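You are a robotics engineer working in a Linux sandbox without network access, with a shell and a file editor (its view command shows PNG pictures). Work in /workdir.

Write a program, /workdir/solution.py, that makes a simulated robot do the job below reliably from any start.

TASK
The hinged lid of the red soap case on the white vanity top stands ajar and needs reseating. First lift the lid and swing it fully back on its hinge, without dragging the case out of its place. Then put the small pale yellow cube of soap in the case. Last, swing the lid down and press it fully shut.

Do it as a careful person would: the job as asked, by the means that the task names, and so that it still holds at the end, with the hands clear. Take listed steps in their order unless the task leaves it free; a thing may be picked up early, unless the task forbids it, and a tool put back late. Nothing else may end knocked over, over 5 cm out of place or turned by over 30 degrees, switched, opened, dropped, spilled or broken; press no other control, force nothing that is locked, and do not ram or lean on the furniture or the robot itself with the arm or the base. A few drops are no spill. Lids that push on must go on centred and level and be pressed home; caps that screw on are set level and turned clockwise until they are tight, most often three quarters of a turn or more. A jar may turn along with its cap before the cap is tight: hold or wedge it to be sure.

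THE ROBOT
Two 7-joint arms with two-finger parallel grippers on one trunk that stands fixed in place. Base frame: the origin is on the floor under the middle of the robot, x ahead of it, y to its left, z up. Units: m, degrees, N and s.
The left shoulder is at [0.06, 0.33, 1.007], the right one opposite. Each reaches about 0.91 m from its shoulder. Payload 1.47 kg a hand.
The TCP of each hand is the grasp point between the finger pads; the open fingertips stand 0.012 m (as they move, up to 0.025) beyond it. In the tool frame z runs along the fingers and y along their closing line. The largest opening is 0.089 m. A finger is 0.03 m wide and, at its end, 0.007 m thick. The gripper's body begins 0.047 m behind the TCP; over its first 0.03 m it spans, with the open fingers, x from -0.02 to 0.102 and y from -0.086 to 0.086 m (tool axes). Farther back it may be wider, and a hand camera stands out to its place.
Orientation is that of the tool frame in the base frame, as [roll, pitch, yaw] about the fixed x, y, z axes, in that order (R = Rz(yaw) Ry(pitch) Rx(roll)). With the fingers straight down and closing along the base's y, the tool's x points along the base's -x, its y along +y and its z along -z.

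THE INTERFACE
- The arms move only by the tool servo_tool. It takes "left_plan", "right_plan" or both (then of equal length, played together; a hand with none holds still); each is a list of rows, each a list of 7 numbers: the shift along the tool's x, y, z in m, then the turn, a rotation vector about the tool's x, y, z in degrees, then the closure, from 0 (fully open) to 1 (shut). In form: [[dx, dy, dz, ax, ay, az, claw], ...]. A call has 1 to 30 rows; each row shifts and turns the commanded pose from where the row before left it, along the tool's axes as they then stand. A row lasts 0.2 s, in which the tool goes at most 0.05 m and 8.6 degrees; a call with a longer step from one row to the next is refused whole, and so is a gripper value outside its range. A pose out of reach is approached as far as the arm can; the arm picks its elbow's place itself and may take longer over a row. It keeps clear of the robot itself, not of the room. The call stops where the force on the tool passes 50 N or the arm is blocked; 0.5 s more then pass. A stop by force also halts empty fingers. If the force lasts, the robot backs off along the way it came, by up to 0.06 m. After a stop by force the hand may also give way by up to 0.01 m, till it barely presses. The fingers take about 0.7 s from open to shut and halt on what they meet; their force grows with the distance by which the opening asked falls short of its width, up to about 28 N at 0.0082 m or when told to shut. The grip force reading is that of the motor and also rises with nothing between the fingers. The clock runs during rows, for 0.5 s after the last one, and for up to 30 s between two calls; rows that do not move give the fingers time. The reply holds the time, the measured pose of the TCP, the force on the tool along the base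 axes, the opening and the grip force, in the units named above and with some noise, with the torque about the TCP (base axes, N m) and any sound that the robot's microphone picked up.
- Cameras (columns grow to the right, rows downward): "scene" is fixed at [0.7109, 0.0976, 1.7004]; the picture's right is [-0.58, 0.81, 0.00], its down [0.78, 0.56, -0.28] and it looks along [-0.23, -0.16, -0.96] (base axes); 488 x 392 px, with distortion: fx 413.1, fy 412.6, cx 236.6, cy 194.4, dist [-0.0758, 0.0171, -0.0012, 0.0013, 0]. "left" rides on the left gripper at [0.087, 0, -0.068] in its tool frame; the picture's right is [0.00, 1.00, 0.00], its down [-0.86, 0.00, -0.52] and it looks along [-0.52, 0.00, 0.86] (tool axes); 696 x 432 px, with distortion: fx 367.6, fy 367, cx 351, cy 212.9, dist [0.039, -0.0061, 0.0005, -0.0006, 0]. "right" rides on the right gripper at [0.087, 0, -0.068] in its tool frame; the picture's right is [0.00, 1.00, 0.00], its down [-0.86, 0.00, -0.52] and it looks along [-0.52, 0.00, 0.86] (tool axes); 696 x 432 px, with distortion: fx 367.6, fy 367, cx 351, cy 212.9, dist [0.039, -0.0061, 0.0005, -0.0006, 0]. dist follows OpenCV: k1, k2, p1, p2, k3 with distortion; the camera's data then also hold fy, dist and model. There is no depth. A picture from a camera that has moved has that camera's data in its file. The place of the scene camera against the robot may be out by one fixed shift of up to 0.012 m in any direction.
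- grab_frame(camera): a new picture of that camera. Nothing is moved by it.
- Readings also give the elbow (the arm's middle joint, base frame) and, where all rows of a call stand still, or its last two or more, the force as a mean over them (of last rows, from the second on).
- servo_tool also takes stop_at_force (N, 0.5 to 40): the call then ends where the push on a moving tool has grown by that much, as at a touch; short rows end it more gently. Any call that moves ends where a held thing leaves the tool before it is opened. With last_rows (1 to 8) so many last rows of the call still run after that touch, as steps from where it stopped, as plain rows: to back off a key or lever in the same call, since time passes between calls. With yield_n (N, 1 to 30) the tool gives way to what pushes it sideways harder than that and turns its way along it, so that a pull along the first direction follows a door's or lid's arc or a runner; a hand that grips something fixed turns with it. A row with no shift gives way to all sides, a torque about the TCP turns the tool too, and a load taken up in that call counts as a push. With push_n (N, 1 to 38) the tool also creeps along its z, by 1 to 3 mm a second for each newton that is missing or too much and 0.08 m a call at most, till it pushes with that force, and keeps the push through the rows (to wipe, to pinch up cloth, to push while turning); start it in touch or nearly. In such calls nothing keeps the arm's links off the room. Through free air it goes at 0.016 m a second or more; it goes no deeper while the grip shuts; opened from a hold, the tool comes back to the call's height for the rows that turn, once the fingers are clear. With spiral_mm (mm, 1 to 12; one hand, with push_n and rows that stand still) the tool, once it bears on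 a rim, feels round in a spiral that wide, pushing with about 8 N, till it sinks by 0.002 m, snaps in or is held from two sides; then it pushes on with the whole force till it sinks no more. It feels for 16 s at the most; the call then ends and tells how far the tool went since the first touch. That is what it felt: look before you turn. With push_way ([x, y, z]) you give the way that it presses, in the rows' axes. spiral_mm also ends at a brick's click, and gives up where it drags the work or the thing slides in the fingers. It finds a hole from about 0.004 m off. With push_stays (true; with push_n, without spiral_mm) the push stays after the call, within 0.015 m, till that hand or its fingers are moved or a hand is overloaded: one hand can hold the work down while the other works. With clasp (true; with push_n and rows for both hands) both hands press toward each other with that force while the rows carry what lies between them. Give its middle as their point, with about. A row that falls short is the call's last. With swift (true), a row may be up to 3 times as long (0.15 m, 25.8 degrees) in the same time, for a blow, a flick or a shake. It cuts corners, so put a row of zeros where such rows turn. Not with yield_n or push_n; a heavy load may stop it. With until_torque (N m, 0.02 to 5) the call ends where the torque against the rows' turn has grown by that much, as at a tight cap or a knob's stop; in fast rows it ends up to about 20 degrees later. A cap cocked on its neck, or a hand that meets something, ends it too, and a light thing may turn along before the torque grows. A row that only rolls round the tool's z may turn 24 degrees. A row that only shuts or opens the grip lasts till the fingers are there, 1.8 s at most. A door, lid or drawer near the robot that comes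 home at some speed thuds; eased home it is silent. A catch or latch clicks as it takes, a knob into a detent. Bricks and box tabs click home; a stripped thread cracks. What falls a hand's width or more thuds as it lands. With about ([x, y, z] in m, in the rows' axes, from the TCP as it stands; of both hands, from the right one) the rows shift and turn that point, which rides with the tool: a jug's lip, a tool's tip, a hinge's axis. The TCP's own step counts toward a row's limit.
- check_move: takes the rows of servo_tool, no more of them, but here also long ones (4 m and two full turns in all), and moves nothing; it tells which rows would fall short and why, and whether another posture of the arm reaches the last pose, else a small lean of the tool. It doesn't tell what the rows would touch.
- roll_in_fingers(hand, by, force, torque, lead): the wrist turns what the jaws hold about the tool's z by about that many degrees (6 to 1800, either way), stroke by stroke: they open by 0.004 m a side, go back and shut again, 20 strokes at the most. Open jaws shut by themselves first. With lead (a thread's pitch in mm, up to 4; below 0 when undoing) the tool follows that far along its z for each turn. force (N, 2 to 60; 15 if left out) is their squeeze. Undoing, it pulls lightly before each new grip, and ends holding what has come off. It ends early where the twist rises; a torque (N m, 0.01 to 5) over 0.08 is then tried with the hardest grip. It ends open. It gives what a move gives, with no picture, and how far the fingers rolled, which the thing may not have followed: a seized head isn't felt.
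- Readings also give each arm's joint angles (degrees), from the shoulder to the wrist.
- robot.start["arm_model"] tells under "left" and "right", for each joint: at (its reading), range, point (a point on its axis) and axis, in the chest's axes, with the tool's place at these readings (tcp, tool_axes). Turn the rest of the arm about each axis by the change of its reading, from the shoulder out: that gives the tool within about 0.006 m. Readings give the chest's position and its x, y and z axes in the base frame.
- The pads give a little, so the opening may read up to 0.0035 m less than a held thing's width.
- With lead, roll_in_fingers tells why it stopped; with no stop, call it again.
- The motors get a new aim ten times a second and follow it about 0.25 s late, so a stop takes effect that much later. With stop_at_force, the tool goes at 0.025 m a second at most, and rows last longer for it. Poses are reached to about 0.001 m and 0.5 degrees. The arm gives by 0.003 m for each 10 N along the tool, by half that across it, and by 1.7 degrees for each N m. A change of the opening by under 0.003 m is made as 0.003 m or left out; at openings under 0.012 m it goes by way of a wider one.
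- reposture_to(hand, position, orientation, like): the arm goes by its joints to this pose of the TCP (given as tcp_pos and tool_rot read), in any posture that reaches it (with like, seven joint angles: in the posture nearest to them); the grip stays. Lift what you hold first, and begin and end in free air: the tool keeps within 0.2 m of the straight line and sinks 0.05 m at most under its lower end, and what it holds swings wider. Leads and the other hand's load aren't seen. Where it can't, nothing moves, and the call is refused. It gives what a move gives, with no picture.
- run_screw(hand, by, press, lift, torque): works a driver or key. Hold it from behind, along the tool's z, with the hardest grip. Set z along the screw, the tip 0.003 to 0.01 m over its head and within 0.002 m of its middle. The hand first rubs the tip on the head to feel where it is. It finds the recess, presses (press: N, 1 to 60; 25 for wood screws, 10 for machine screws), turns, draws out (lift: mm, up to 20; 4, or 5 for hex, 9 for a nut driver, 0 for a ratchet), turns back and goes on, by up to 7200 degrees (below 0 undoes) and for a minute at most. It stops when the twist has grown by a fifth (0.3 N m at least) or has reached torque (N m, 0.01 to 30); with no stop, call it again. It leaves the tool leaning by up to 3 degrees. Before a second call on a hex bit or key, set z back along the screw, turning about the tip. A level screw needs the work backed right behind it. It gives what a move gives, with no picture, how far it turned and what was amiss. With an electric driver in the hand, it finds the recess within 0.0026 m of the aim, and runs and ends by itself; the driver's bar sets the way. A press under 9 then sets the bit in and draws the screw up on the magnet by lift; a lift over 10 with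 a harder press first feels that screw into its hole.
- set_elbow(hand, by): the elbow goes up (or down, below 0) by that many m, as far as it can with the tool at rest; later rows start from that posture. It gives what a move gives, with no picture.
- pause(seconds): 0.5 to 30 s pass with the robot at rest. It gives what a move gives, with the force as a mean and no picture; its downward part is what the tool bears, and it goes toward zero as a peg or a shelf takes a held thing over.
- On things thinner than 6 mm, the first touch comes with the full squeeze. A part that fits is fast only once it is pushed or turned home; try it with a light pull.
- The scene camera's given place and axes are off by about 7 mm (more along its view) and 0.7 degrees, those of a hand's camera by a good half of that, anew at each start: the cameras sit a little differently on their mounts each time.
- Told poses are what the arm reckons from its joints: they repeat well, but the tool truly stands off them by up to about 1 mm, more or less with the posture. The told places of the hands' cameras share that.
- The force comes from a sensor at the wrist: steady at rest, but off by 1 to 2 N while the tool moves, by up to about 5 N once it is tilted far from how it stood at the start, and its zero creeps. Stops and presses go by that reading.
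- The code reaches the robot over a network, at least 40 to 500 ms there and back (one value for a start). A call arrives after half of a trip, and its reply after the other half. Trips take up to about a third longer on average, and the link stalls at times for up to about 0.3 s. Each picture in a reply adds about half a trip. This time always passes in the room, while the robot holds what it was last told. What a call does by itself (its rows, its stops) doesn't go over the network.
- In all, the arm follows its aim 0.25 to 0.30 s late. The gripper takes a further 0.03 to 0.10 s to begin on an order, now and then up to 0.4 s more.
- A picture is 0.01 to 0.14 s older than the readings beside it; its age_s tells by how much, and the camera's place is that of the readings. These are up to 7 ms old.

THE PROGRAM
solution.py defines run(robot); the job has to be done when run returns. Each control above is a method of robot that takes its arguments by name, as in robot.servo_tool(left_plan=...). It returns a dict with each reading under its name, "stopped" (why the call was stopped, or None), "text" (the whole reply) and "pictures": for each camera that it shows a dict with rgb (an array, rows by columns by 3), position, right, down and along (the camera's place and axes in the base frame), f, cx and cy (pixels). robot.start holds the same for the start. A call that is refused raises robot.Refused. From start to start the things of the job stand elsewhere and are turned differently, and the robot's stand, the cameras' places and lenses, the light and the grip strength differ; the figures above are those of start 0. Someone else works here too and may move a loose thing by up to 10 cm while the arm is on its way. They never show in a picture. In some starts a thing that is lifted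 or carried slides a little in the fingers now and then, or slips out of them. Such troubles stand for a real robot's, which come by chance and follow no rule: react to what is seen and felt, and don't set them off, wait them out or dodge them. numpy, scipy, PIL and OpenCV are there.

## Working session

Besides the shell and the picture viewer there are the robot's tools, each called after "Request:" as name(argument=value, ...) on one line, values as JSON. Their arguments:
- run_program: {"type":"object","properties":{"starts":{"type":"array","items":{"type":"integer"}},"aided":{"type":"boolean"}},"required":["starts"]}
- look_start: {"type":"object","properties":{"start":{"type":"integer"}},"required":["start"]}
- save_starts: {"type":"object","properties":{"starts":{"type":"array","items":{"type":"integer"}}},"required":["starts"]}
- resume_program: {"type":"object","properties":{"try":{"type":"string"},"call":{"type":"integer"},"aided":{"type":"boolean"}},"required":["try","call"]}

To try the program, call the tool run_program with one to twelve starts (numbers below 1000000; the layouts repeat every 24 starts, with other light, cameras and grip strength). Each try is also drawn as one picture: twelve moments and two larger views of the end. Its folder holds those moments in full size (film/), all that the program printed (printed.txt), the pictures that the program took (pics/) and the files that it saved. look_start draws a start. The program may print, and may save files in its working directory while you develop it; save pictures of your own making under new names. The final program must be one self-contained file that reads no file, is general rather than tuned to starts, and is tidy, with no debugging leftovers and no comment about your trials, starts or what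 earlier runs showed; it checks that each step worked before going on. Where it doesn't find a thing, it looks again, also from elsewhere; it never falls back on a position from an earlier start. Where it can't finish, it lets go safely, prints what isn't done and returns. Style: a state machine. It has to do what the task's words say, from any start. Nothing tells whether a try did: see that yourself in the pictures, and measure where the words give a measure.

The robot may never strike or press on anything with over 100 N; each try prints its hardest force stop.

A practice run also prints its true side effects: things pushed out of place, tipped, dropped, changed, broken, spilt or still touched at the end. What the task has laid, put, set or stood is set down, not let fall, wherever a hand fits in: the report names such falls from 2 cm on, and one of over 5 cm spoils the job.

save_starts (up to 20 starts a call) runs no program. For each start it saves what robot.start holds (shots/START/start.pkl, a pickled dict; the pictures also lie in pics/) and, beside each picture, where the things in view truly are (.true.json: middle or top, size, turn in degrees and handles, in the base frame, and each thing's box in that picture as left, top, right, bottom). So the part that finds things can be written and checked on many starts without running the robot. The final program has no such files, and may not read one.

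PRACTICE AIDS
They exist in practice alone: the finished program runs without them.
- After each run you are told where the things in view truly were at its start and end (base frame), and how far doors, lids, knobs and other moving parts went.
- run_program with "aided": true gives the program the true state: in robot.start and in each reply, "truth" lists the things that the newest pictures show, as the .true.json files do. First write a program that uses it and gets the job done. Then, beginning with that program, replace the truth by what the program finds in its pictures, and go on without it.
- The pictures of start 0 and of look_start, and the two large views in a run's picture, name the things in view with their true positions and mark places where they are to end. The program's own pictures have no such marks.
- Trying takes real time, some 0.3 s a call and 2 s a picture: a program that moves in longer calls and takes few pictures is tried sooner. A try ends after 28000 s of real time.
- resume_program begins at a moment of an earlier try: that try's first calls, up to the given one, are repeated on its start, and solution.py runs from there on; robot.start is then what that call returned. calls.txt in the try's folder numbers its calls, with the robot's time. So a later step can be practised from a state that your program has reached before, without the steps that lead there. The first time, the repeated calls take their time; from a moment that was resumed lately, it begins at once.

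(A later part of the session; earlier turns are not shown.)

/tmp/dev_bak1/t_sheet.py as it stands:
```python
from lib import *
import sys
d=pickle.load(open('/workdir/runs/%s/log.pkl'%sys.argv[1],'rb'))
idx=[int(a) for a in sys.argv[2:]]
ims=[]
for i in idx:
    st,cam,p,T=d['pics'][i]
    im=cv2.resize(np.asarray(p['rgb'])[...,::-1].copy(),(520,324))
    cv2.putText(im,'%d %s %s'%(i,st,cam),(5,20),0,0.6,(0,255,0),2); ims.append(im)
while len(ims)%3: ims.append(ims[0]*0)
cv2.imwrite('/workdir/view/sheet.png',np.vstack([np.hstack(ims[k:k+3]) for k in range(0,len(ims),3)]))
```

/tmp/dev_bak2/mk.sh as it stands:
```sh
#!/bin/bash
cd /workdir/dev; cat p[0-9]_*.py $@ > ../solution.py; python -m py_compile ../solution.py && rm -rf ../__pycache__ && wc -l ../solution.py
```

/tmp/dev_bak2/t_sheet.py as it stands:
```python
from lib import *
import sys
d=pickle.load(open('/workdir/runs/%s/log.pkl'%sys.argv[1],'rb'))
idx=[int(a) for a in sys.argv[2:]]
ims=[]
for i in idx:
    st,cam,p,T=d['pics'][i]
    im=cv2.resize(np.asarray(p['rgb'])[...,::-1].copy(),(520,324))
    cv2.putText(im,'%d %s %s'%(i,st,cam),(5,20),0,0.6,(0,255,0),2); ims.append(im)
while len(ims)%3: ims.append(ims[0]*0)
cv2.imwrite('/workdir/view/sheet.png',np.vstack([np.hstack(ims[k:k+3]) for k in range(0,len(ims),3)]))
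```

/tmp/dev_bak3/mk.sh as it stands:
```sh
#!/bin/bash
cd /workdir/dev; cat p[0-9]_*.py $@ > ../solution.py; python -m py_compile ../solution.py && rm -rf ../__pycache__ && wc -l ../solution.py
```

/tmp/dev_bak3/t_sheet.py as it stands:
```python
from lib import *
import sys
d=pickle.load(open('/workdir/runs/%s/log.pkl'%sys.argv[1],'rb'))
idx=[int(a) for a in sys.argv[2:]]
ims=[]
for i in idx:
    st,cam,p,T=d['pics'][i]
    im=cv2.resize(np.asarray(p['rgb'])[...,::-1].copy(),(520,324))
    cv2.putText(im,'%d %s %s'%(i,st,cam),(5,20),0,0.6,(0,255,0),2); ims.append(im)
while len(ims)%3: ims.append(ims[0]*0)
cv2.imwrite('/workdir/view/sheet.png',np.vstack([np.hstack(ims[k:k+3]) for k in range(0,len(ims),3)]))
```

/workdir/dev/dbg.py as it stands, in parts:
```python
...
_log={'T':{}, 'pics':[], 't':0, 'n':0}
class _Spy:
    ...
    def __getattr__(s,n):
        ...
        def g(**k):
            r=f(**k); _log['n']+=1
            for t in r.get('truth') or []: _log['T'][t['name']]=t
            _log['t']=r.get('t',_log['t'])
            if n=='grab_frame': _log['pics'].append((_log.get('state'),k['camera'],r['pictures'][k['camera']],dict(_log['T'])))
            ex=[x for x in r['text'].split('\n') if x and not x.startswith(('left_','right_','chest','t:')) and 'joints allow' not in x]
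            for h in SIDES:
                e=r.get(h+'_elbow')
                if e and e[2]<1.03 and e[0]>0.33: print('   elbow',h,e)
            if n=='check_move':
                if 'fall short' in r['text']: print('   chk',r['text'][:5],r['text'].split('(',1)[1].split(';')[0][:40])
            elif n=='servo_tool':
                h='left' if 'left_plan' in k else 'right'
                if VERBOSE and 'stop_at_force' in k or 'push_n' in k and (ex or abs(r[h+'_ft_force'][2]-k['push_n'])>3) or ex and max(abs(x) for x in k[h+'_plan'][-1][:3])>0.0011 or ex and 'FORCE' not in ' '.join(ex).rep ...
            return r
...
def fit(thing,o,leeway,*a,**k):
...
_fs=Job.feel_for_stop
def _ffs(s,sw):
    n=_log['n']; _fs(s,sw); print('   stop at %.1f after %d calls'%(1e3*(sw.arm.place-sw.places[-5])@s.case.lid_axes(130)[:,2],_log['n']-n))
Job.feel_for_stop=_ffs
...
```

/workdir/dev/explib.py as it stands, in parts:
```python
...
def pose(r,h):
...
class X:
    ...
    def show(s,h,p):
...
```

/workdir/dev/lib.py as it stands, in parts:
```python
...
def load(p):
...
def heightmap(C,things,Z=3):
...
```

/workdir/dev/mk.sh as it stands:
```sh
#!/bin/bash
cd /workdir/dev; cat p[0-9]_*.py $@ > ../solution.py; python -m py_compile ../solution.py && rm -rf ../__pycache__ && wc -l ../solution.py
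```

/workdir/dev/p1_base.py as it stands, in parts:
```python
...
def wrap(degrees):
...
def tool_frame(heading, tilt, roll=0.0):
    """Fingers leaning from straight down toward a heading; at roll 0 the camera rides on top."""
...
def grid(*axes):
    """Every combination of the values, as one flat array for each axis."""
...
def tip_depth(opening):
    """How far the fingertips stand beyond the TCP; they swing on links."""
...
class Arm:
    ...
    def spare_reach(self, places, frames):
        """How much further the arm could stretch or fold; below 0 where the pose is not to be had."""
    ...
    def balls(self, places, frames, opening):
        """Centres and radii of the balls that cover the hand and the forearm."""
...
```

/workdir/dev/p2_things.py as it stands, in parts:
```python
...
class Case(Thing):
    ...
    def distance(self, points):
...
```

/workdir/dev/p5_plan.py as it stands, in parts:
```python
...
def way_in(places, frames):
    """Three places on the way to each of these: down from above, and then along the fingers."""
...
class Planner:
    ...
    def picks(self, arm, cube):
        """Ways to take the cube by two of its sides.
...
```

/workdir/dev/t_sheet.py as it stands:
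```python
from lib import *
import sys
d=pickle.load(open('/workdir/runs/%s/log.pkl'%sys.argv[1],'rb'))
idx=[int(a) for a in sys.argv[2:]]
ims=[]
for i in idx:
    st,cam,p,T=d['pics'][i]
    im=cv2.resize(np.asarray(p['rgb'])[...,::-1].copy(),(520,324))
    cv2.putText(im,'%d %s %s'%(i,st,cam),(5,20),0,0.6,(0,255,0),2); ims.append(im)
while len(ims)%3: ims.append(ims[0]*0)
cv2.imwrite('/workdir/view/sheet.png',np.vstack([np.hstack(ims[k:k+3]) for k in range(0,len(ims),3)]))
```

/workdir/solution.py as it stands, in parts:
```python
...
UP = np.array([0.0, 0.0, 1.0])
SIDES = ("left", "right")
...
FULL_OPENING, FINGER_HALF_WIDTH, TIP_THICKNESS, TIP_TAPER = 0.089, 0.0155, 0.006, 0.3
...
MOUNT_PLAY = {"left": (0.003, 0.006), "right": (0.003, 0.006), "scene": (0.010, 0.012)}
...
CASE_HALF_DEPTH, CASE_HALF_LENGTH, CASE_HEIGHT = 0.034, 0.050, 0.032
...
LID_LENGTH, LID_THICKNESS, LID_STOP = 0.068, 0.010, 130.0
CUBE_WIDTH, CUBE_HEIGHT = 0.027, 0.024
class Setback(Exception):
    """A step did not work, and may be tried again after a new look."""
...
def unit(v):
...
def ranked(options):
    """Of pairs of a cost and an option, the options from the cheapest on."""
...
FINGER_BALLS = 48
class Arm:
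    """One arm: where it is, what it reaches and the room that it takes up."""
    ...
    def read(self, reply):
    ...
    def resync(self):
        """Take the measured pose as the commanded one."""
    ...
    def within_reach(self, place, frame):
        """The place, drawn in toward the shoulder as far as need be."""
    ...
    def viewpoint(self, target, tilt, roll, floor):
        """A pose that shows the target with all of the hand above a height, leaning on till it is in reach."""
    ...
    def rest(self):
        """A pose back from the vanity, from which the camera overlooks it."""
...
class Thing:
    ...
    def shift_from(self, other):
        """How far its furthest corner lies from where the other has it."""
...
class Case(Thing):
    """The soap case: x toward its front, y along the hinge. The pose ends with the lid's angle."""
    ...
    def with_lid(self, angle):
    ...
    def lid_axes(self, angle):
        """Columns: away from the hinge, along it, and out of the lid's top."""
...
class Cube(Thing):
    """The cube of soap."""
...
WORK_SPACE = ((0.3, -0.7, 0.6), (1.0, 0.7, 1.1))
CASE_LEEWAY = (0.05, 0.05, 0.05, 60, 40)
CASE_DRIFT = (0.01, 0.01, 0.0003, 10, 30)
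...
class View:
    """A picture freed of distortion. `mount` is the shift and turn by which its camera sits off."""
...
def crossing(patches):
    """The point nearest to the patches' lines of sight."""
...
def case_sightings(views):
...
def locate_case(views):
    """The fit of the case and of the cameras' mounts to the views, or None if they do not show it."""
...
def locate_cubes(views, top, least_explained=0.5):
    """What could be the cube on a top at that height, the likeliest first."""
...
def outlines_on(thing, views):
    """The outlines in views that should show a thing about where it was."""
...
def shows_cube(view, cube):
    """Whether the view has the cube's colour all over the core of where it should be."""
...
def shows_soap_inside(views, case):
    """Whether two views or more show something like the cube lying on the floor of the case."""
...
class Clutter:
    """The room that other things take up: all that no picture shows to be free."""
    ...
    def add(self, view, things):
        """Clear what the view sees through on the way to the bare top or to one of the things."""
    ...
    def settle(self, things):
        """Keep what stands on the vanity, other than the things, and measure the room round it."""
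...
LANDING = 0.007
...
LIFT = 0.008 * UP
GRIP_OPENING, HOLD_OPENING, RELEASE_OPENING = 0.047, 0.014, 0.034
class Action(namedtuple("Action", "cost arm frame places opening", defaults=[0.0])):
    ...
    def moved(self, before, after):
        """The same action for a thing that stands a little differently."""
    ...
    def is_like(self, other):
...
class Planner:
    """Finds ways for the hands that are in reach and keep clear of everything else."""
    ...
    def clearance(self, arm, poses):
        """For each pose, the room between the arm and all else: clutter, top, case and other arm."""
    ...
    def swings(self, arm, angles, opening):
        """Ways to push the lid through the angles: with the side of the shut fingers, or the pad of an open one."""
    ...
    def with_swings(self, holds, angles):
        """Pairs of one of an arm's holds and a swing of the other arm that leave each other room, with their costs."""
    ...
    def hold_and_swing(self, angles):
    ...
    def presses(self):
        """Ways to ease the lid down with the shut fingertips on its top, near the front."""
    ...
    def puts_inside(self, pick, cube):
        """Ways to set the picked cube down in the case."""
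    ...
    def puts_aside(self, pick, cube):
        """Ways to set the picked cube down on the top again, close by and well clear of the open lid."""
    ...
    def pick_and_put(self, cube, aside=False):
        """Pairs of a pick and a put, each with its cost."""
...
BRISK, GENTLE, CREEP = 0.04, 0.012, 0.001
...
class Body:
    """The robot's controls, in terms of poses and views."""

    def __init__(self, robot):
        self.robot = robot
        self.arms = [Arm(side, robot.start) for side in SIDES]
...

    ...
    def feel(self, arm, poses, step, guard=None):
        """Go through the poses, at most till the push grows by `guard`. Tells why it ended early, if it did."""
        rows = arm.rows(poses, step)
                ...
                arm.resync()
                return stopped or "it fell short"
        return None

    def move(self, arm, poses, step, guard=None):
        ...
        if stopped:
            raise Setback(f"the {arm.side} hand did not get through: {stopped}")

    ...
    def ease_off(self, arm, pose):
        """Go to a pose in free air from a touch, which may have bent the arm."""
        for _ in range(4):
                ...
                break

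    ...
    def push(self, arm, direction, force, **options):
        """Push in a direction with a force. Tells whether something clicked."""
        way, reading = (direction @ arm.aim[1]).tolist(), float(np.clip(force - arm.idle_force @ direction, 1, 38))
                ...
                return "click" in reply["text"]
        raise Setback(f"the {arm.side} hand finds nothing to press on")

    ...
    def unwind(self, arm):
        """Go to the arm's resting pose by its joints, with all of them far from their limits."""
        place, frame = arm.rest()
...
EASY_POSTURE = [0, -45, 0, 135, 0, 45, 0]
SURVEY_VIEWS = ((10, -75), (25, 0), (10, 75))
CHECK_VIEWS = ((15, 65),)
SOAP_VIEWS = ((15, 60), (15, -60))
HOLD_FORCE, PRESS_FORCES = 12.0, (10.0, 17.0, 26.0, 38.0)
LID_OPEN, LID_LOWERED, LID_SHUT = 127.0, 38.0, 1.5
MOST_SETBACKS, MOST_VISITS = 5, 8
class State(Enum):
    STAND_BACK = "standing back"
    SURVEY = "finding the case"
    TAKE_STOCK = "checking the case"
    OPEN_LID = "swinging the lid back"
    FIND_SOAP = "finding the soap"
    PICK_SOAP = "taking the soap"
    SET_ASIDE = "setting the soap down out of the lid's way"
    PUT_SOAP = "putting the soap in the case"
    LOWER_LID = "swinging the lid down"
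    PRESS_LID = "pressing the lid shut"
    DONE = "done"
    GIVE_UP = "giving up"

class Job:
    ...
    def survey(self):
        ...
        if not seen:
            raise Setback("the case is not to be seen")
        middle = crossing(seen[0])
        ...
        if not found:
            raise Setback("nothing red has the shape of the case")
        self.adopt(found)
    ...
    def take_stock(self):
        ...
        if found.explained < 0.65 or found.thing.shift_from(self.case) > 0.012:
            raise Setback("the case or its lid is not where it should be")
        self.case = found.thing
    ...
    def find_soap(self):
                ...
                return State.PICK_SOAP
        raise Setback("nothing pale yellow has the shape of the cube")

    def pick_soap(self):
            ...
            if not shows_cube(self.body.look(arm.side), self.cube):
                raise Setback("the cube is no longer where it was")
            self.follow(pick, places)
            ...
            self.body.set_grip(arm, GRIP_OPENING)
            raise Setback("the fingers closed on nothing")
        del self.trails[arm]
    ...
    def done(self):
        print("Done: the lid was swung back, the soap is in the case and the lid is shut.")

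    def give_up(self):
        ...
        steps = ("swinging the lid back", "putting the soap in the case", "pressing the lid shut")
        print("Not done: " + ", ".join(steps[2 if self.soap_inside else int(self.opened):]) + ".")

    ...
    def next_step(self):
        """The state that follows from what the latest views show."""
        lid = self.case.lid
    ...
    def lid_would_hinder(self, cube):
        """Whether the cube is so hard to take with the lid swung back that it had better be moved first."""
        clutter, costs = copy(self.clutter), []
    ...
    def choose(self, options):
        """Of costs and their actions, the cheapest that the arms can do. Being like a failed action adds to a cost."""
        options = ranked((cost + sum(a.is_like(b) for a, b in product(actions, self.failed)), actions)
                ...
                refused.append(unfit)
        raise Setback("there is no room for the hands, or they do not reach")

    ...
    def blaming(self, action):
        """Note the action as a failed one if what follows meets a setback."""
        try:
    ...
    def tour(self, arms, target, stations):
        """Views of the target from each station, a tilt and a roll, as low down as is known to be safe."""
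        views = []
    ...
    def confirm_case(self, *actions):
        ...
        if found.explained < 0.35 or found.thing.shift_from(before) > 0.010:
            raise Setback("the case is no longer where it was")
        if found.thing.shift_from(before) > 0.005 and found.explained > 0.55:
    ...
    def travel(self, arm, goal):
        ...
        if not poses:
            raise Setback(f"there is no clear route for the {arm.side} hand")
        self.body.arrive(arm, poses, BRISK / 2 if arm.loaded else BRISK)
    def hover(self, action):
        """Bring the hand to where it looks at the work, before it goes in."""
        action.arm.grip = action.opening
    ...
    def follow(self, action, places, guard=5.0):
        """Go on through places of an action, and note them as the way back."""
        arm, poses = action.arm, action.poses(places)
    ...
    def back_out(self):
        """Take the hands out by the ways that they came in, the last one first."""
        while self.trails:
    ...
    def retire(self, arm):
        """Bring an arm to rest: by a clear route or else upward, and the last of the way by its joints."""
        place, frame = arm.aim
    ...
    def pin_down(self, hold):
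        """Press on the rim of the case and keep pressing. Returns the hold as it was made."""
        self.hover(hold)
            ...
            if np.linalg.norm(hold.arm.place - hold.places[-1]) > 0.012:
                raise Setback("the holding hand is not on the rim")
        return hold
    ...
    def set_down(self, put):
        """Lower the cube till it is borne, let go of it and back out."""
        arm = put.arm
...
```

```bash
cd /workdir/dev && cat > p6_task.py <<'EOF'


# ------------------------------------------------------------------ moving

class Body:
    """The robot's controls, in terms of poses and views."""

    def __init__(self, robot):
        self.robot = robot
        self.arms = [Arm(side, robot.start) for side in SIDES]
        self.mounts = {camera: np.zeros(6) for camera in MOUNT_PLAY}

    def look(self, camera):
        return View(camera, self.robot.grab_frame(camera=camera)["pictures"][camera], self.mounts[camera])

    def glance(self):
        """A view from each camera, as it stands."""
        return [self.look(camera) for camera in self.mounts]

    def servo(self, arm, rows, **options):
        reply = self.robot.servo_tool(**{arm.side + "_plan": [row for row, _ in rows]}, **options)
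        for each in self.arms:
            each.read(reply)
        arm.aim = rows[-1][1]
        return reply

    def feel(self, arm, poses, step, guard=None):
        """Go through the poses, at most till the push grows by `guard`. Tells why it ended early, if it did."""
        rows, options = arm.rows(poses, step), {"stop_at_force": guard} if guard else {}
        for first in range(0, len(rows), 30):
            stopped = self.servo(arm, rows[first:first + 30], **options)["stopped"]
            if stopped or np.linalg.norm(arm.place - arm.aim[0]) > 0.015:
                arm.resync()
                return stopped or "it fell short"
        return None

    def move(self, arm, poses, step):
        """Go through poses in free air."""
        stopped = self.feel(arm, poses, step)
        if stopped:
            raise Setback(f"the {arm.side} hand did not get through: {stopped}")

    def arrive(self, arm, poses, step):
        """Go through poses in free air, come to rest at the last, and note what the force reads there."""
        self.move(arm, poses + poses[-1:] * 2, step)
        arm.resync()
        arm.idle_force = arm.force

    def ease_off(self, arm, pose):
        """Go to a pose in free air from a touch, which may have bent the arm."""
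        for _ in range(4):
            self.feel(arm, [pose] * 3, GENTLE)
            arm.resync()
            if np.linalg.norm(arm.place - pose[0]) < 0.002:
                break

    def set_grip(self, arm, opening):
        arm.grip = opening
        self.servo(arm, arm.rows([arm.aim] * 3, GENTLE))

    def push(self, arm, direction, force, **options):
        """Push in a direction with a force. Tells whether something clicked."""
        way, reading = (direction @ arm.aim[1]).tolist(), float(np.clip(force - arm.idle_force @ direction, 1, 38))
        for _ in range(2):
            reply = self.servo(arm, arm.rows([arm.aim] * 12, GENTLE), push_n=reading, push_way=way, **options)
            arm.resync()
            clicked = "click" in reply["text"]
            if clicked or -arm.force @ direction > reading - 0.3 * force:
                return clicked
        raise Setback(f"the {arm.side} hand finds nothing to press on")

    def reaches(self, arm, poses):
        """Whether the robot's own check lets the arm go through the poses."""
        some = [poses[k] for k in np.unique(np.rint(np.linspace(0, len(poses) - 1, 30)).astype(int))]
        rows = [row for row, _ in arm.rows(some, np.inf, np.inf)]
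        return "fall short" not in self.robot.check_move(**{arm.side + "_plan": rows})["text"]

    def unwind(self, arm):
        """Go to the arm's resting pose by its joints, with all of them far from their limits."""
        place, frame = arm.rest()
        angles = Rotation.from_matrix(frame).as_euler("xyz", degrees=True)
        try:
            arm.read(self.robot.reposture_to(hand=arm.side, position=place.tolist(), orientation=angles.tolist(),
                                             like=EASY_POSTURE))
        except self.robot.Refused:
            if np.linalg.norm(arm.place - place) > 0.03:
                raise
        arm.resync()


# ------------------------------------------------------------------ the job

class State(Enum):
    STAND_BACK = "standing back"
    SURVEY = "finding the case"
    TAKE_STOCK = "checking the case"
    OPEN_LID = "swinging the lid back"
    FIND_SOAP = "finding the soap"
    PICK_SOAP = "taking the soap"
    SET_ASIDE = "setting the soap down out of the lid's way"
    PUT_SOAP = "putting the soap in the case"
    LOWER_LID = "swinging the lid down"
    PRESS_LID = "pressing the lid shut"
    DONE = "done"
    GIVE_UP = "giving up"


class Job:
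    """The state machine. Each state's handler returns the next state, or meets a setback.

    The usual way is STAND_BACK, SURVEY, OPEN_LID, FIND_SOAP, PICK_SOAP, PUT_SOAP, LOWER_LID, PRESS_LID and DONE, with
    TAKE_STOCK after each step that changes the case. A setback leads to STAND_BACK, and too many lead to GIVE_UP.
    """

    def __init__(self, robot):
        self.body = Body(robot)
        self.arms = self.body.arms
        self.troubles = (Setback, robot.Refused, ValueError, cv2.error)
        self.top = self.arms[0].shoulder[2] - 0.15  # a height to keep above, till that of the vanity is measured
        self.clutter = Clutter(self.top)
        self.case = self.cube = self.pick = None
        self.views = []  # what the latest round of looking gave
        self.outlines = []  # those of the survey, while the case has not been touched since
        self.trails = {}  # for each hand that is at work, the poses by which it came in
        self.failed = []  # actions that met a setback
        self.opened = self.soap_in_the_way = self.soap_inside = self.clicked = False
        self.visits, self.setbacks = Counter(), Counter()

    def run(self):
        looking = {State.STAND_BACK: self.stand_back, State.SURVEY: self.survey, State.TAKE_STOCK: self.take_stock}
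        working = {State.OPEN_LID: self.open_lid, State.FIND_SOAP: self.find_soap, State.PICK_SOAP: self.pick_soap,
                   State.SET_ASIDE: self.set_aside, State.PUT_SOAP: self.put_soap, State.LOWER_LID: self.lower_lid,
                   State.PRESS_LID: self.press_lid}
        ending = {State.DONE: self.done, State.GIVE_UP: self.give_up}
        handlers, state = looking | working, State.STAND_BACK
        while state not in ending:
            self.visits[state] += 1
            try:
                state = handlers[state]()
            except self.troubles as trouble:
                print(f"Setback in {state.value}: {trouble}")
                self.setbacks[state] += 1
                state = State.STAND_BACK if self.setbacks[state] < MOST_SETBACKS else State.GIVE_UP
            if state in working and self.visits[state] >= MOST_VISITS:
                state = State.GIVE_UP
        ending[state]()

    # The states

    def stand_back(self):
        """Take the hands out, set down what they hold and bring them to rest."""
        self.back_out()
        for arm in self.arms:
            if arm.loaded and self.setbacks[State.STAND_BACK]:
                self.let_down(arm)
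            elif arm.loaded:
                self.set_aside()
            self.retire(arm)
        return State.SURVEY

    def survey(self):
        """Find the case afresh, from several sides, and map what stands round it."""
        self.case, self.clutter = None, Clutter(self.top)
        self.views = self.body.glance()
        if self.setbacks[State.SURVEY] or not case_sightings(self.views):
            self.views += self.sweep()
        seen = case_sightings(self.views)
        if not seen:
            raise Setback("the case is not to be seen")
        middle = crossing(seen[0])
        self.clutter = Clutter(middle[2] - CASE_HEIGHT)
        self.views += self.tour(self.arms, middle, SURVEY_VIEWS)
        found = locate_case(self.views)
        if not found:
            raise Setback("nothing red has the shape of the case")
        self.adopt(found)
        self.outlines = outlines_on(self.case, self.views)
        self.clutter = Clutter(self.top)
        self.map_clutter(self.views, [self.case])
        self.soap_in_the_way = any(self.lid_would_hinder(cube) for cube in locate_cubes(self.views, self.top)[:1])
        return self.next_step()

    def take_stock(self):
        """Look at the case from two sides, to see what the last step has done."""
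        self.views = self.tour(self.arms, self.case.middle, CHECK_VIEWS) + self.body.glance()
        self.outlines = []
        found = fit(self.case, outlines_on(self.case, self.views), CASE_DRIFT)
        if found.explained < 0.65 or found.thing.shift_from(self.case) > 0.012:
            raise Setback("the case or its lid is not where it should be")
        self.case = found.thing
        return self.next_step()

    def open_lid(self):
        self.swing_lid(LID_STOP)
        return State.TAKE_STOCK

    def find_soap(self):
        """Take a close look at what could be the cube, searching all the top if nothing has shown."""
        if self.setbacks[State.FIND_SOAP] or not locate_cubes(self.views, self.top, 0.0):
            self.views += self.sweep()
        for guess in locate_cubes(self.views, self.top, 0.0)[:3]:
            nearer = min(self.arms, key=lambda arm: np.linalg.norm(guess.middle - arm.shoulder))
            views = self.tour([nearer], guess.middle, SOAP_VIEWS) + [self.body.look("scene")]
            cubes = locate_cubes(views, self.top)
            if cubes:
                self.cube = cubes[0]
                self.map_clutter(views + self.views[:2], [self.case, self.cube])
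                return State.PICK_SOAP
        raise Setback("nothing pale yellow has the shape of the cube")

    def pick_soap(self):
        """Go in on the cube, looking twice whether it is still there; grip it and lift it."""
        pick, _ = self.choose(self.planner.pick_and_put(self.cube, self.soap_in_the_way))
        self.pick, arm = pick, pick.arm
        self.hover(pick)
        for places in (pick.places[2:4], pick.places[4:]):
            if not shows_cube(self.body.look(arm.side), self.cube):
                raise Setback("the cube is no longer where it was")
            self.follow(pick, places)
        self.body.set_grip(arm, HOLD_OPENING)
        if not arm.loaded:
            self.body.set_grip(arm, GRIP_OPENING)
            raise Setback("the fingers closed on nothing")
        del self.trails[arm]
        self.body.move(arm, pick.poses(pick.places[:1:-1] + LIFT * UP), GENTLE)
        return State.SET_ASIDE if self.soap_in_the_way else State.PUT_SOAP

    def set_aside(self):
        put = self.choose_one(self.planner.puts_aside(self.pick, self.cube))
        self.travel(put.arm, (put.places[0], put.frame))
        self.set_down(put)
        return State.SURVEY

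    def put_soap(self):
        put = self.choose_one(self.planner.puts_inside(self.pick, self.cube))
        self.travel(put.arm, (put.places[0], put.frame))
        self.set_down(self.confirm_case(put))
        return State.TAKE_STOCK

    def lower_lid(self):
        self.clicked = False
        self.swing_lid(LID_LOWERED)
        return State.TAKE_STOCK

    def press_lid(self):
        """Ease the lid down onto its catch, and press harder by steps till that clicks."""
        press = self.choose_one(self.planner.presses())
        self.hover(press)
        press, arm = self.confirm_case(press), press.arm
        self.follow(press, press.places[2:], guard=10.0)
        self.case = self.case.with_lid(0.0)
        self.trails[arm] = press.poses([press.places[-1] + 0.05 * UP])
        self.clicked |= any(self.body.push(arm, -UP, force) for force in PRESS_FORCES)
        self.trails[arm].append((arm.place + 0.02 * UP, arm.frame))
        self.back_out()
        return State.TAKE_STOCK

    def done(self):
        print("Done: the lid was swung back, the soap is in the case and the lid is shut.")

    def give_up(self):
        """Let go and clear the hands as far as that can be done, and tell what is left."""
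        for _ in range(2):
            try:
                self.stand_back()
                break
            except self.troubles as trouble:
                print(f"Setback in clearing the hands: {trouble}")
                self.setbacks[State.STAND_BACK] += 1
        steps = ((State.OPEN_LID, self.opened), (State.PUT_SOAP, self.soap_inside), (State.PRESS_LID, False))
        print("Not done: " + ", ".join(state.value for state, finished in steps if not finished) + ".")

    # Deciding

    @property
    def planner(self):
        return Planner(self.arms, self.case, self.clutter)

    def next_step(self):
        """The state that follows from what the latest views show."""
        lid = self.case.lid
        self.opened |= lid >= LID_OPEN
        if lid > 100:
            self.soap_inside = shows_soap_inside(self.views, self.case)
        if not self.soap_inside and not self.soap_in_the_way:
            return State.FIND_SOAP if lid >= LID_OPEN else State.OPEN_LID
        if lid > LID_LOWERED + 10:
            return State.LOWER_LID
        if not self.soap_inside:
            return State.FIND_SOAP
        return State.DONE if lid < (LID_CLICKED if self.clicked else LID_SHUT) else State.PRESS_LID

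    def lid_would_hinder(self, cube):
        """Whether the cube is so hard to take with the lid swung back that it had better be moved first."""
        clutter, costs = copy(self.clutter), []
        clutter.settle([self.case, cube])
        for lid, aside in ((LID_STOP, False), (min(self.case.lid, LID_LOWERED), True)):
            pairs = Planner(self.arms, self.case.with_lid(lid), clutter).pick_and_put(cube, aside)
            costs.append(min([cost for cost, _ in pairs], default=np.inf))
        return costs[0] > costs[1] + (4.0 if self.opened else 1.2)

    def choose(self, options):
        """Of costs and their actions, the cheapest that the arms can do. Being like a failed action adds to a cost."""
        options = ranked((cost + sum(a.is_like(b) for a, b in product(actions, self.failed)), actions)
                         for cost, actions in options)
        refused = []
        for actions in options:
            if len(refused) < 15 and not any(a.is_like(b) for a, b in product(actions, refused)):
                unfit = next((action for action in actions if not self.can_do(action)), None)
                if unfit is None:
                    return actions
                refused.append(unfit)
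        raise Setback("there is no room for the hands, or they do not reach")

    def choose_one(self, actions):
        return self.choose([(action.cost, [action]) for action in actions])[0]

    @contextmanager
    def blaming(self, action):
        """Note the action as a failed one if what follows meets a setback."""
        try:
            yield
        except Setback:
            self.failed.append(action)
            raise

    def can_do(self, action):
        poses = action.poses(action.places)
        return self.route(action.arm, poses[0], poses[1:]) is not None

    def route(self, arm, goal, onward=()):
        """A clear route to a pose that the arm can follow, and go on from through further poses; or None."""
        routes = self.planner.routes(arm, arm.aim, goal)
        return next((poses for poses in routes[:12:3] if self.body.reaches(arm, [*poses, *onward])), None)

    # Looking

    def tour(self, arms, target, stations):
        """Views of the target from each station, a tilt and a roll, as low down as is known to be safe."""
        views = []
        for arm in arms:
            arm.grip = FULL_OPENING
            for tilt, roll in stations:
                poses = [arm.viewpoint(target, tilt, roll, self.clutter.top + height) for height in (0.14, 0.20, 0.26)]
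                roomy = [pose for pose, room in zip(poses, self.planner.clearance(arm, poses)) if room > 0.03]
                route = next(filter(None, (self.route(arm, pose) for pose in roomy or poses[-1:])), None)
                if route:
                    self.body.arrive(arm, route, BRISK)
                    views.append(self.body.look(arm.side))
            self.retire(arm)
        return views

    def sweep(self):
        """Views of all of the work space."""
        ahead = np.mean(WORK_SPACE, 0)[0]
        spots = [(arm, np.array([ahead, side * arm.shoulder[1], self.top])) for arm in self.arms for side in (1.2, 0.3)]
        return [view for arm, spot in spots for view in self.tour([arm], spot, SOAP_VIEWS)]

    def map_clutter(self, views, things):
        for view in views:
            if view.camera in SIDES:
                self.clutter.add(view, things)
        self.clutter.settle(things)

    def adopt(self, found):
        """Take over a fit of the case, with what it has learnt of the cameras' mounts."""
        for camera, change in found.mount_changes.items():
            self.body.mounts[camera] += change
        self.case, self.top = found.thing, found.thing.foot[2]

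    def confirm_case(self, action):
        """Check from where the hands are that the case has stayed put. Returns the action, fitted to what is seen."""
        before, outlines = self.case, outlines_on(self.case, self.body.glance())
        found = fit(before, outlines, CASE_DRIFT)
        shift = found.thing.shift_from(before)
        if found.explained < 0.35 or shift > 0.010:
            raise Setback("the case is no longer where it was")
        if shift > 0.005 and found.explained > 0.55:
            self.case = found.thing.with_lid(before.lid)
        elif self.outlines:
            self.adopt(fit(before, self.outlines + outlines, CASE_LEEWAY, True))
        self.outlines = []
        return action.moved(before, self.case)

    # Going in and out

    def travel(self, arm, goal):
        poses = self.route(arm, goal)
        if not poses:
            raise Setback(f"there is no clear route for the {arm.side} hand")
        self.body.arrive(arm, poses, BRISK / 2 if arm.loaded else BRISK)

    def hover(self, action):
        """Bring the hand to where it looks at the work, before it goes in."""
        arm, (first, second) = action.arm, action.poses(action.places[:2])
        arm.grip = action.opening
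        with self.blaming(action):
            self.travel(arm, first)
            self.trails[arm] = [first]
            self.body.arrive(arm, [second], GENTLE)
        self.trails[arm].append(second)

    def follow(self, action, places, guard=5.0):
        """Go on through places of an action, and note them as the way back."""
        arm, poses = action.arm, action.poses(places)
        stopped = self.body.feel(arm, poses, GENTLE, guard)
        reached = np.linalg.norm(places - arm.place, axis=1).argmin() if stopped else len(poses)
        self.trails[arm] += poses[:reached]
        if stopped:
            self.failed.append(action)
            raise Setback(f"the {arm.side} hand did not get through: {stopped}")

    def back_out(self):
        """Take the hands out by the ways that they came in, the last one first."""
        while self.trails:
            arm, trail = self.trails.popitem()
            self.body.ease_off(arm, trail[-1])
            self.body.arrive(arm, trail[::-1], GENTLE)
            if not arm.loaded:
                self.retire(arm)

    def retire(self, arm):
        """Bring an arm to rest: by a clear route or else upward, and the last of the way by its joints."""
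        place, frame = arm.aim
        upward = [(arm.within_reach(np.r_[place[:2], arm.rest()[0][2]], frame), frame)]
        self.body.feel(arm, self.route(arm, arm.rest()) or upward, BRISK)
        self.body.unwind(arm)

    # Handling

    def pin_down(self, hold):
        """Press on the rim of the case and keep pressing. Returns the hold as it was made."""
        self.hover(hold)
        hold, arm = self.confirm_case(hold), hold.arm
        self.follow(hold, hold.places[2:4])
        with self.blaming(hold):
            self.body.push(arm, unit(hold.places[4] - hold.places[3]), HOLD_FORCE, push_stays=True)
            self.trails[arm].append((arm.place + LANDING * UP, arm.frame))
            if np.linalg.norm(arm.place - hold.places[4]) > 0.012:
                raise Setback("the holding hand is not on the rim")
        return hold

    def swing_lid(self, goal):
        """One hand pins the case down; the other's way is settled once that is there, and it pushes the lid round."""
        hold, _ = self.choose(self.planner.hold_and_swing(np.linspace(self.case.lid, goal, 11)))
        hold = self.pin_down(hold)
        with self.blaming(hold):
            pairs = self.planner.with_swings([hold], np.linspace(self.case.lid, goal, 11))
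            (swing,) = self.choose([(cost, [swing]) for cost, (_, swing) in pairs])
        self.hover(swing)
        swing = self.confirm_case(swing)
        inward, along, outward = swing.places[2:4], swing.places[4:-4], swing.places[-4:]
        self.follow(swing, inward)
        self.follow(swing, along[:-1], guard=12.0)
        if goal == LID_STOP:
            self.feel_for_stop(swing, along[-1])
        else:
            self.follow(swing, along[-1:], guard=12.0)
        self.case = self.case.with_lid(goal)
        self.trails[swing.arm] = swing.poses(outward[::-1])
        self.back_out()

    def feel_for_stop(self, swing, end):
        """Push the lid on till it meets its stop, and a little harder if that comes before the place it should."""
        onward = self.case.lid_axes(LID_STOP)[:, 2]
        for guard, places in ((5.0, [end, end + 0.010 * onward]), (8.0, [end + 0.010 * onward])):
            self.body.feel(swing.arm, swing.poses(places), CREEP, guard)
            if (swing.arm.place - end) @ onward > 0:
                break

    def set_down(self, put):
        """Lower the cube till it is borne, let go of it and back out."""
        arm = put.arm
        self.trails[arm] = put.poses(put.places[:1])
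        self.follow(put, put.places[1:2], guard=4.0)
        self.body.feel(arm, put.poses(put.places[2:3]), GENTLE, 4.0)
        self.body.feel(arm, put.poses(put.places[3:] - 0.010 * UP), CREEP, 3.0)
        self.body.set_grip(arm, RELEASE_OPENING)
        self.back_out()

    def let_down(self, arm):
        """Where no place is to be found for the cube: lower it onto what is under it, and let go once it is borne."""
        place, frame = arm.aim
        self.trails[arm] = [(place, frame)]
        if self.body.feel(arm, [(np.r_[place[:2], self.top], frame)], 2 * CREEP, 3.0):
            self.body.set_grip(arm, RELEASE_OPENING)
        self.back_out()


def run(robot):
    Job(robot).run()
EOF
python - <<'EOF'
p=open('dbg.py').read()
p=p.replace("def _ffs(s,sw):\n    n=_log['n']; _fs(s,sw);","def _ffs(s,sw,end):\n    n=_log['n']; _fs(s,sw,end);")
open('dbg.py','w').write(p)
EOF
awk 'length>120{print FILENAME": "FNR": "length}' p[0-9]_*.py; ./mk.sh; python - <<'EOF'
import ast,collections
src=open('/workdir/solution.py').read(); t=ast.parse(src)
used=collections.Counter(n.id for n in ast.walk(t) if isinstance(n,ast.Name) and isinstance(n.ctx,ast.Load))
used.update(n.attr for n in ast.walk(t) if isinstance(n,ast.Attribute) and isinstance(n.ctx,ast.Load))
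defs={n.name for n in ast.walk(t) if isinstance(n,(ast.FunctionDef,ast.ClassDef))}|{n.id for n in ast.walk(t) if isinstance(n,ast.Name) and isinstance(n.ctx,ast.Store)}|{n.attr for n in ast.walk(t) if isinstance(n,ast.Attribute) and isinstance(n.ctx,ast.Store)}|{(a.asname or a.name) for n in ast.walk(t) if isinstance(n,(ast.Import,ast.ImportFrom)) for a in n.names}
print('unused',sorted(d for d in defs if not used[d]))
for f in ast.walk(t):
    if isinstance(f,ast.FunctionDef):
        L={n.id for n in ast.walk(f) if isinstance(n,ast.Name) and isinstance(n.ctx,ast.Load)}
        S={n.id for n in ast.walk(f) if isinstance(n,ast.Name) and isinstance(n.ctx,ast.Store)}|{a.arg for a in f.args.args}
        if S-L-{'_'}: print(f.name,S-L-{'_'})
EOF
python - <<'EOF'
from lib import *
W=pickle.load(open('/tmp/worlds.pkl','rb')); w=W[0]
arms=[Arm(x,w['start']) for x in SIDES]; C=Clutter(0.82); C.room,C.ground,C.front=w['room'],w['ground'],w['front']
for xy in ((0.98,0.65),(1.4,0.0),(0.55,-0.6)):
    c=Case([*xy,0.82,20,30]); P=Planner(arms,c,C); q=Cube([xy[0],xy[1]+0.1,0.82,0])
    print(xy,len(P.hold_and_swing(np.linspace(30,130,11))),len(P.presses()),len(P.pick_and_put(q)),len(P.pick_and_put(q,True)),[len(P.swings(a,np.linspace(30,130,11),0.)) for a in arms])
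print(fit(c,[],CASE_DRIFT).explained)
EOF
```

```text
1490 ../solution.py
unused ['_', '__init__']
parts {'self'}
reach_cost {'self'}
done {'self'}
(0.98, 0.65) 0 0 0 0 [0, 0]
(1.4, 0.0) 0 0 0 0 [0, 0]
(0.55, -0.6) 0 0 0 0 [0, 0]
0.0
```

```bash
cd /workdir && cat > dev/dbg3.py <<'EOF'

_state={'let':False}
for _n in ('puts_inside','puts_aside'):
    def _mk(f):
        return lambda s,pick,cube: [] if pick.arm.loaded and not _state['let'] else f(s,pick,cube)
    setattr(Planner,_n,_mk(getattr(Planner,_n)))
_ld=Job.let_down
def _ld2(s,arm):
    print('let_down from',arm.place); _ld(s,arm); _state['let']=True
Job.let_down=_ld2
EOF
dev/mk.sh dbg.py dbg3.py
```

```text
1561 ../solution.py
```

Request:
resume_program(try="031_start13", call=82, aided=true)

```text
start 13: the program ran to its end; ended at 652 s after 283 calls; force stops 0; side effects: none; picture: runs/032_start13/film.png
truly, at the start (base frame, m): soap case lid middle [0.626, 0.089, 0.875], turned to 29.8 degrees (shut 0.0, open 130.0); soap cube middle [0.777, 0.071, 0.832], turned -9.0 degrees; soap case middle [0.633, 0.087, 0.836], turned 72.0 degrees; drinking glass middle [0.569, 0.34, 0.868], turned -90.0 degrees; hair roller middle [0.689, 0.3, 0.851], turned -90.0 degrees; hair roller middle [0.689, 0.36, 0.851], turned -90.0 degrees; hair dryer middle [0.749, -0.22, 0.852], turned -90.0 degrees
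truly, at the end (base frame, m): soap case lid middle [0.573, 0.105, 0.876], turned to 130.0 degrees (shut 0.0, open 130.0); soap cube middle [0.75, 0.076, 0.832], turned -13.0 degrees; soap case middle [0.631, 0.087, 0.836], turned 73.0 degrees; drinking glass middle [0.569, 0.34, 0.868], turned -90.0 degrees
truly, parts that move: soap case lid turns from 0 (shut) to 130 (open) degrees: 29.8 at the start, 29.7 to 130 on the way, 130 at the end; roller heater switch turns from -9 (shut) to 9 (open) degrees: -9 at the start, -9 to -9 on the way, -9 at the end; vaporiser switch turns from -9 (shut) to 9 (open) degrees: -9 at the start, -9 to -9 on the way, -9 at the end; charger contact lid turns from 0 (shut) to 100 (open) degrees: 100 at the start, 100 to 100 on the way, 100 at the end; hair dryer switch turns from -9 (shut) to 9 (open) degrees: -9 at the start, -9 to -9 on the way, -9 at the end; vanity top right drawer slides from 0 (shut) to 362 (open) mm: 0 at the start, 0 to 0 on the way, 0 at the end; brush head turns from 0 (shut) to 360 (open) degrees: -0 at the start, -0 to -0 on the way, -0 at the end; toothbrush button slides from 0 (shut) to 3 (open) mm: -0 at the start, -0 to -0 on the way, -0 at the end
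#33 t222 ([-0.4, -1.4, 1.6, -0.5, 0.0], 130.0) FIND_SOAP
  plan | l 0.56 t23 h-12 c-12 | l 0.55 t23 h3 c3
Setback in putting the soap in the case: there is no room for the hands, or they do not reach
Setback in standing back: there is no room for the hands, or they do not reach
let_down from [0.7453 0.0766 0.9287]
   #56 l 0 3.0 F [-0.1, 0.6, -0.1] z 0.855 stopped in row 10 (left hand): FORCE
#95 t335 ([-0.2, -1.3, 1.4, -0.5, 0.1], 130.0) FIND_SOAP
Setback in taking the soap: there is no room for the hands, or they do not reach
#138 t408 ([-0.4, -1.3, 1.7, -0.5, 0.0], 130.0) FIND_SOAP
Setback in taking the soap: there is no room for the hands, or they do not reach
#181 t480 ([-0.4, -1.3, 1.6, -0.5, -0.0], 130.0) FIND_SOAP
Setback in taking the soap: there is no room for the hands, or they do not reach
#224 t552 ([-0.3, -1.4, 1.5, -0.5, 0.1], 130.0) FIND_SOAP
Setback in taking the soap: there is no room for the hands, or they do not reach
#267 t625 ([-0.3, -1.5, 1.4, -0.5, 0.1], 130.0) FIND_SOAP
Setback in taking the soap: there is no room for the hands, or they do not reach
Not done: putting the soap in the case, pressing the lid shut.
end t652 calls 283 pics 74 cpu 46
```

```bash
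cd /workdir/dev && cat > t_replay.py <<'EOF'
from lib import *
import sys
d=pickle.load(open('/workdir/runs/%s/log.pkl'%sys.argv[1],'rb'))
a,b,c=map(int,sys.argv[2:5])
print([(i,x[1][0]) for i,x in enumerate(d['pics'])][a:c])
mounts={k:np.zeros(6) for k in MOUNT_PLAY}
V=[View(cam,p,mounts[cam]) for st,cam,p,T in d['pics'][a:c]]; S,Q=V[:b-a],V[b-a:]
f=locate_case(S); case=f.thing
for k,ch in f.mount_changes.items(): mounts[k]+=ch
C=Clutter(case.foot[2])
for v in S:
    if v.camera in SIDES: C.add(v,[case])
C.settle([case])
cube=locate_cubes(Q,case.foot[2])[0]; print(case.pose,cube.pose)
for v in Q+S[:2]:
    if v.camera in SIDES: C.add(v,[case,cube])
C.settle([case,cube])
arms=[Arm(x,d['start']) for x in SIDES]; P=Planner(arms,case,C)
for arm in arms:
    pk=P.picks(arm,cube); print(arm.side,[round(p.cost,2) for p in pk],[len(P.puts_inside(p,cube)) for p in pk])
    for p in pk[:3]: print('  routes',len(P.routes(arm,arm.rest(),(p.places[0],p.frame))))
cv2.imwrite('/workdir/view/map.png',heightmap(C,[case,cube],5))
EOF
python - <<'EOF'
import pickle
d=pickle.load(open('/workdir/runs/032_start13/log.pkl','rb'))
print(' '.join('%d%s'%(i,x[1][0]) for i,x in enumerate(d['pics'])))
EOF
python t_replay.py 032_start13 14 23 26
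```

```text
0l 1r 2s 3l 4l 5l 6r 7r 8r 9l 10l 11s 12l 13l 14l 15r 16s 17l 18l 19l 20r 21r 22r 23l 24l 25s 26l 27r 28s 29l 30l 31l 32r 33r 34r 35l 36l 37s 38l 39r 40s 41l 42l 43l 44r 45r 46r 47l 48l 49s 50l 51r 52s 53l 54l 55l 56r 57r 58r 59l 60l 61s 62l 63r 64s 65l 66l 67l 68r 69r 70r 71l 72l 73s
[(14, 'l'), (15, 'r'), (16, 's'), (17, 'l'), (18, 'l'), (19, 'l'), (20, 'r'), (21, 'r'), (22, 'r'), (23, 'l'), (24, 'l'), (25, 's')]
[ 6.30775048e-01  8.56539153e-02  8.21351718e-01 -1.75010699e+01
  1.30055150e+02] [7.49124829e-01 7.44493889e-02 8.21102196e-01 7.52690340e+01]
left [] []
right [] []
```

```bash
cd /workdir/dev && cat >> t_replay.py <<'EOF'
for arm in arms:
    heading, tilt = grid(cube.heading + np.arange(0, 360, 90), np.arange(-45, 46, 7.5))
    frames = tool_frame(heading, tilt)
    tips = cube.foot + np.outer(0.005 + FINGER_HALF_WIDTH * np.abs(frames[:, 2, 0]), UP)
    grasp = tips + frames[..., 2] * (np.array([0.012, 0.012, 0.0]) - tip_depth(CUBE_WIDTH))
    near = grasp - 0.035 * frames[..., 2]
    places = np.concatenate([way_in(near, frames), np.stack([near, (near + grasp) / 2, grasp], 1)], 1)
    sp=arm.spare_reach(places[:,2:],frames[:,None]).min(1)
    c,r=arm.balls(places,frames[:,None],GRIP_OPENING)
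    for k in np.flatnonzero(sp>0):
        print(arm.side[0],'h%.0f t%.0f'%(wrap(heading[k]),tilt[k]),'reach%.0f clut%.0f case%.0f top%.0f'%(1e3*sp[k],1e3*(C.distance(c[k])-r).min(),1e3*(case.distance(c[k])-r).min(),1e3*(c[k,...,2]-r-C.top)[:,FINGER_BALLS:].min()))
EOF
python t_replay.py 032_start13 14 23 26 | tail -n +6; python t_sheet.py 032_start13 23 24 25; python - <<'EOF'
import cv2,numpy as np
a=cv2.imread('/workdir/view/sheet.png'); b=cv2.imread('/workdir/view/map.png')
b=cv2.copyMakeBorder(b,0,0,0,a.shape[1]-b.shape[1],cv2.BORDER_CONSTANT)
cv2.imwrite('/workdir/view/sheet.png',np.vstack([a,b]))
EOF
```

```text
l h-15 t15 reach34 clut-3 case61 top48
l h-15 t22 reach64 clut-3 case52 top47
l h-15 t30 reach92 clut-3 case42 top46
l h-15 t38 reach115 clut-3 case28 top44
l h-15 t45 reach133 clut-3 case8 top41
r h75 t38 reach7 clut-9 case32 top44
r h75 t45 reach20 clut-5 case28 top41
r h165 t-45 reach20 clut-3 case-21 top4
r h165 t-38 reach6 clut-3 case-4 top21
r h-105 t-45 reach20 clut-5 case28 top4
r h-105 t-38 reach7 clut-9 case32 top21
r h-15 t38 reach6 clut-3 case33 top44
r h-15 t45 reach20 clut-3 case23 top41
```

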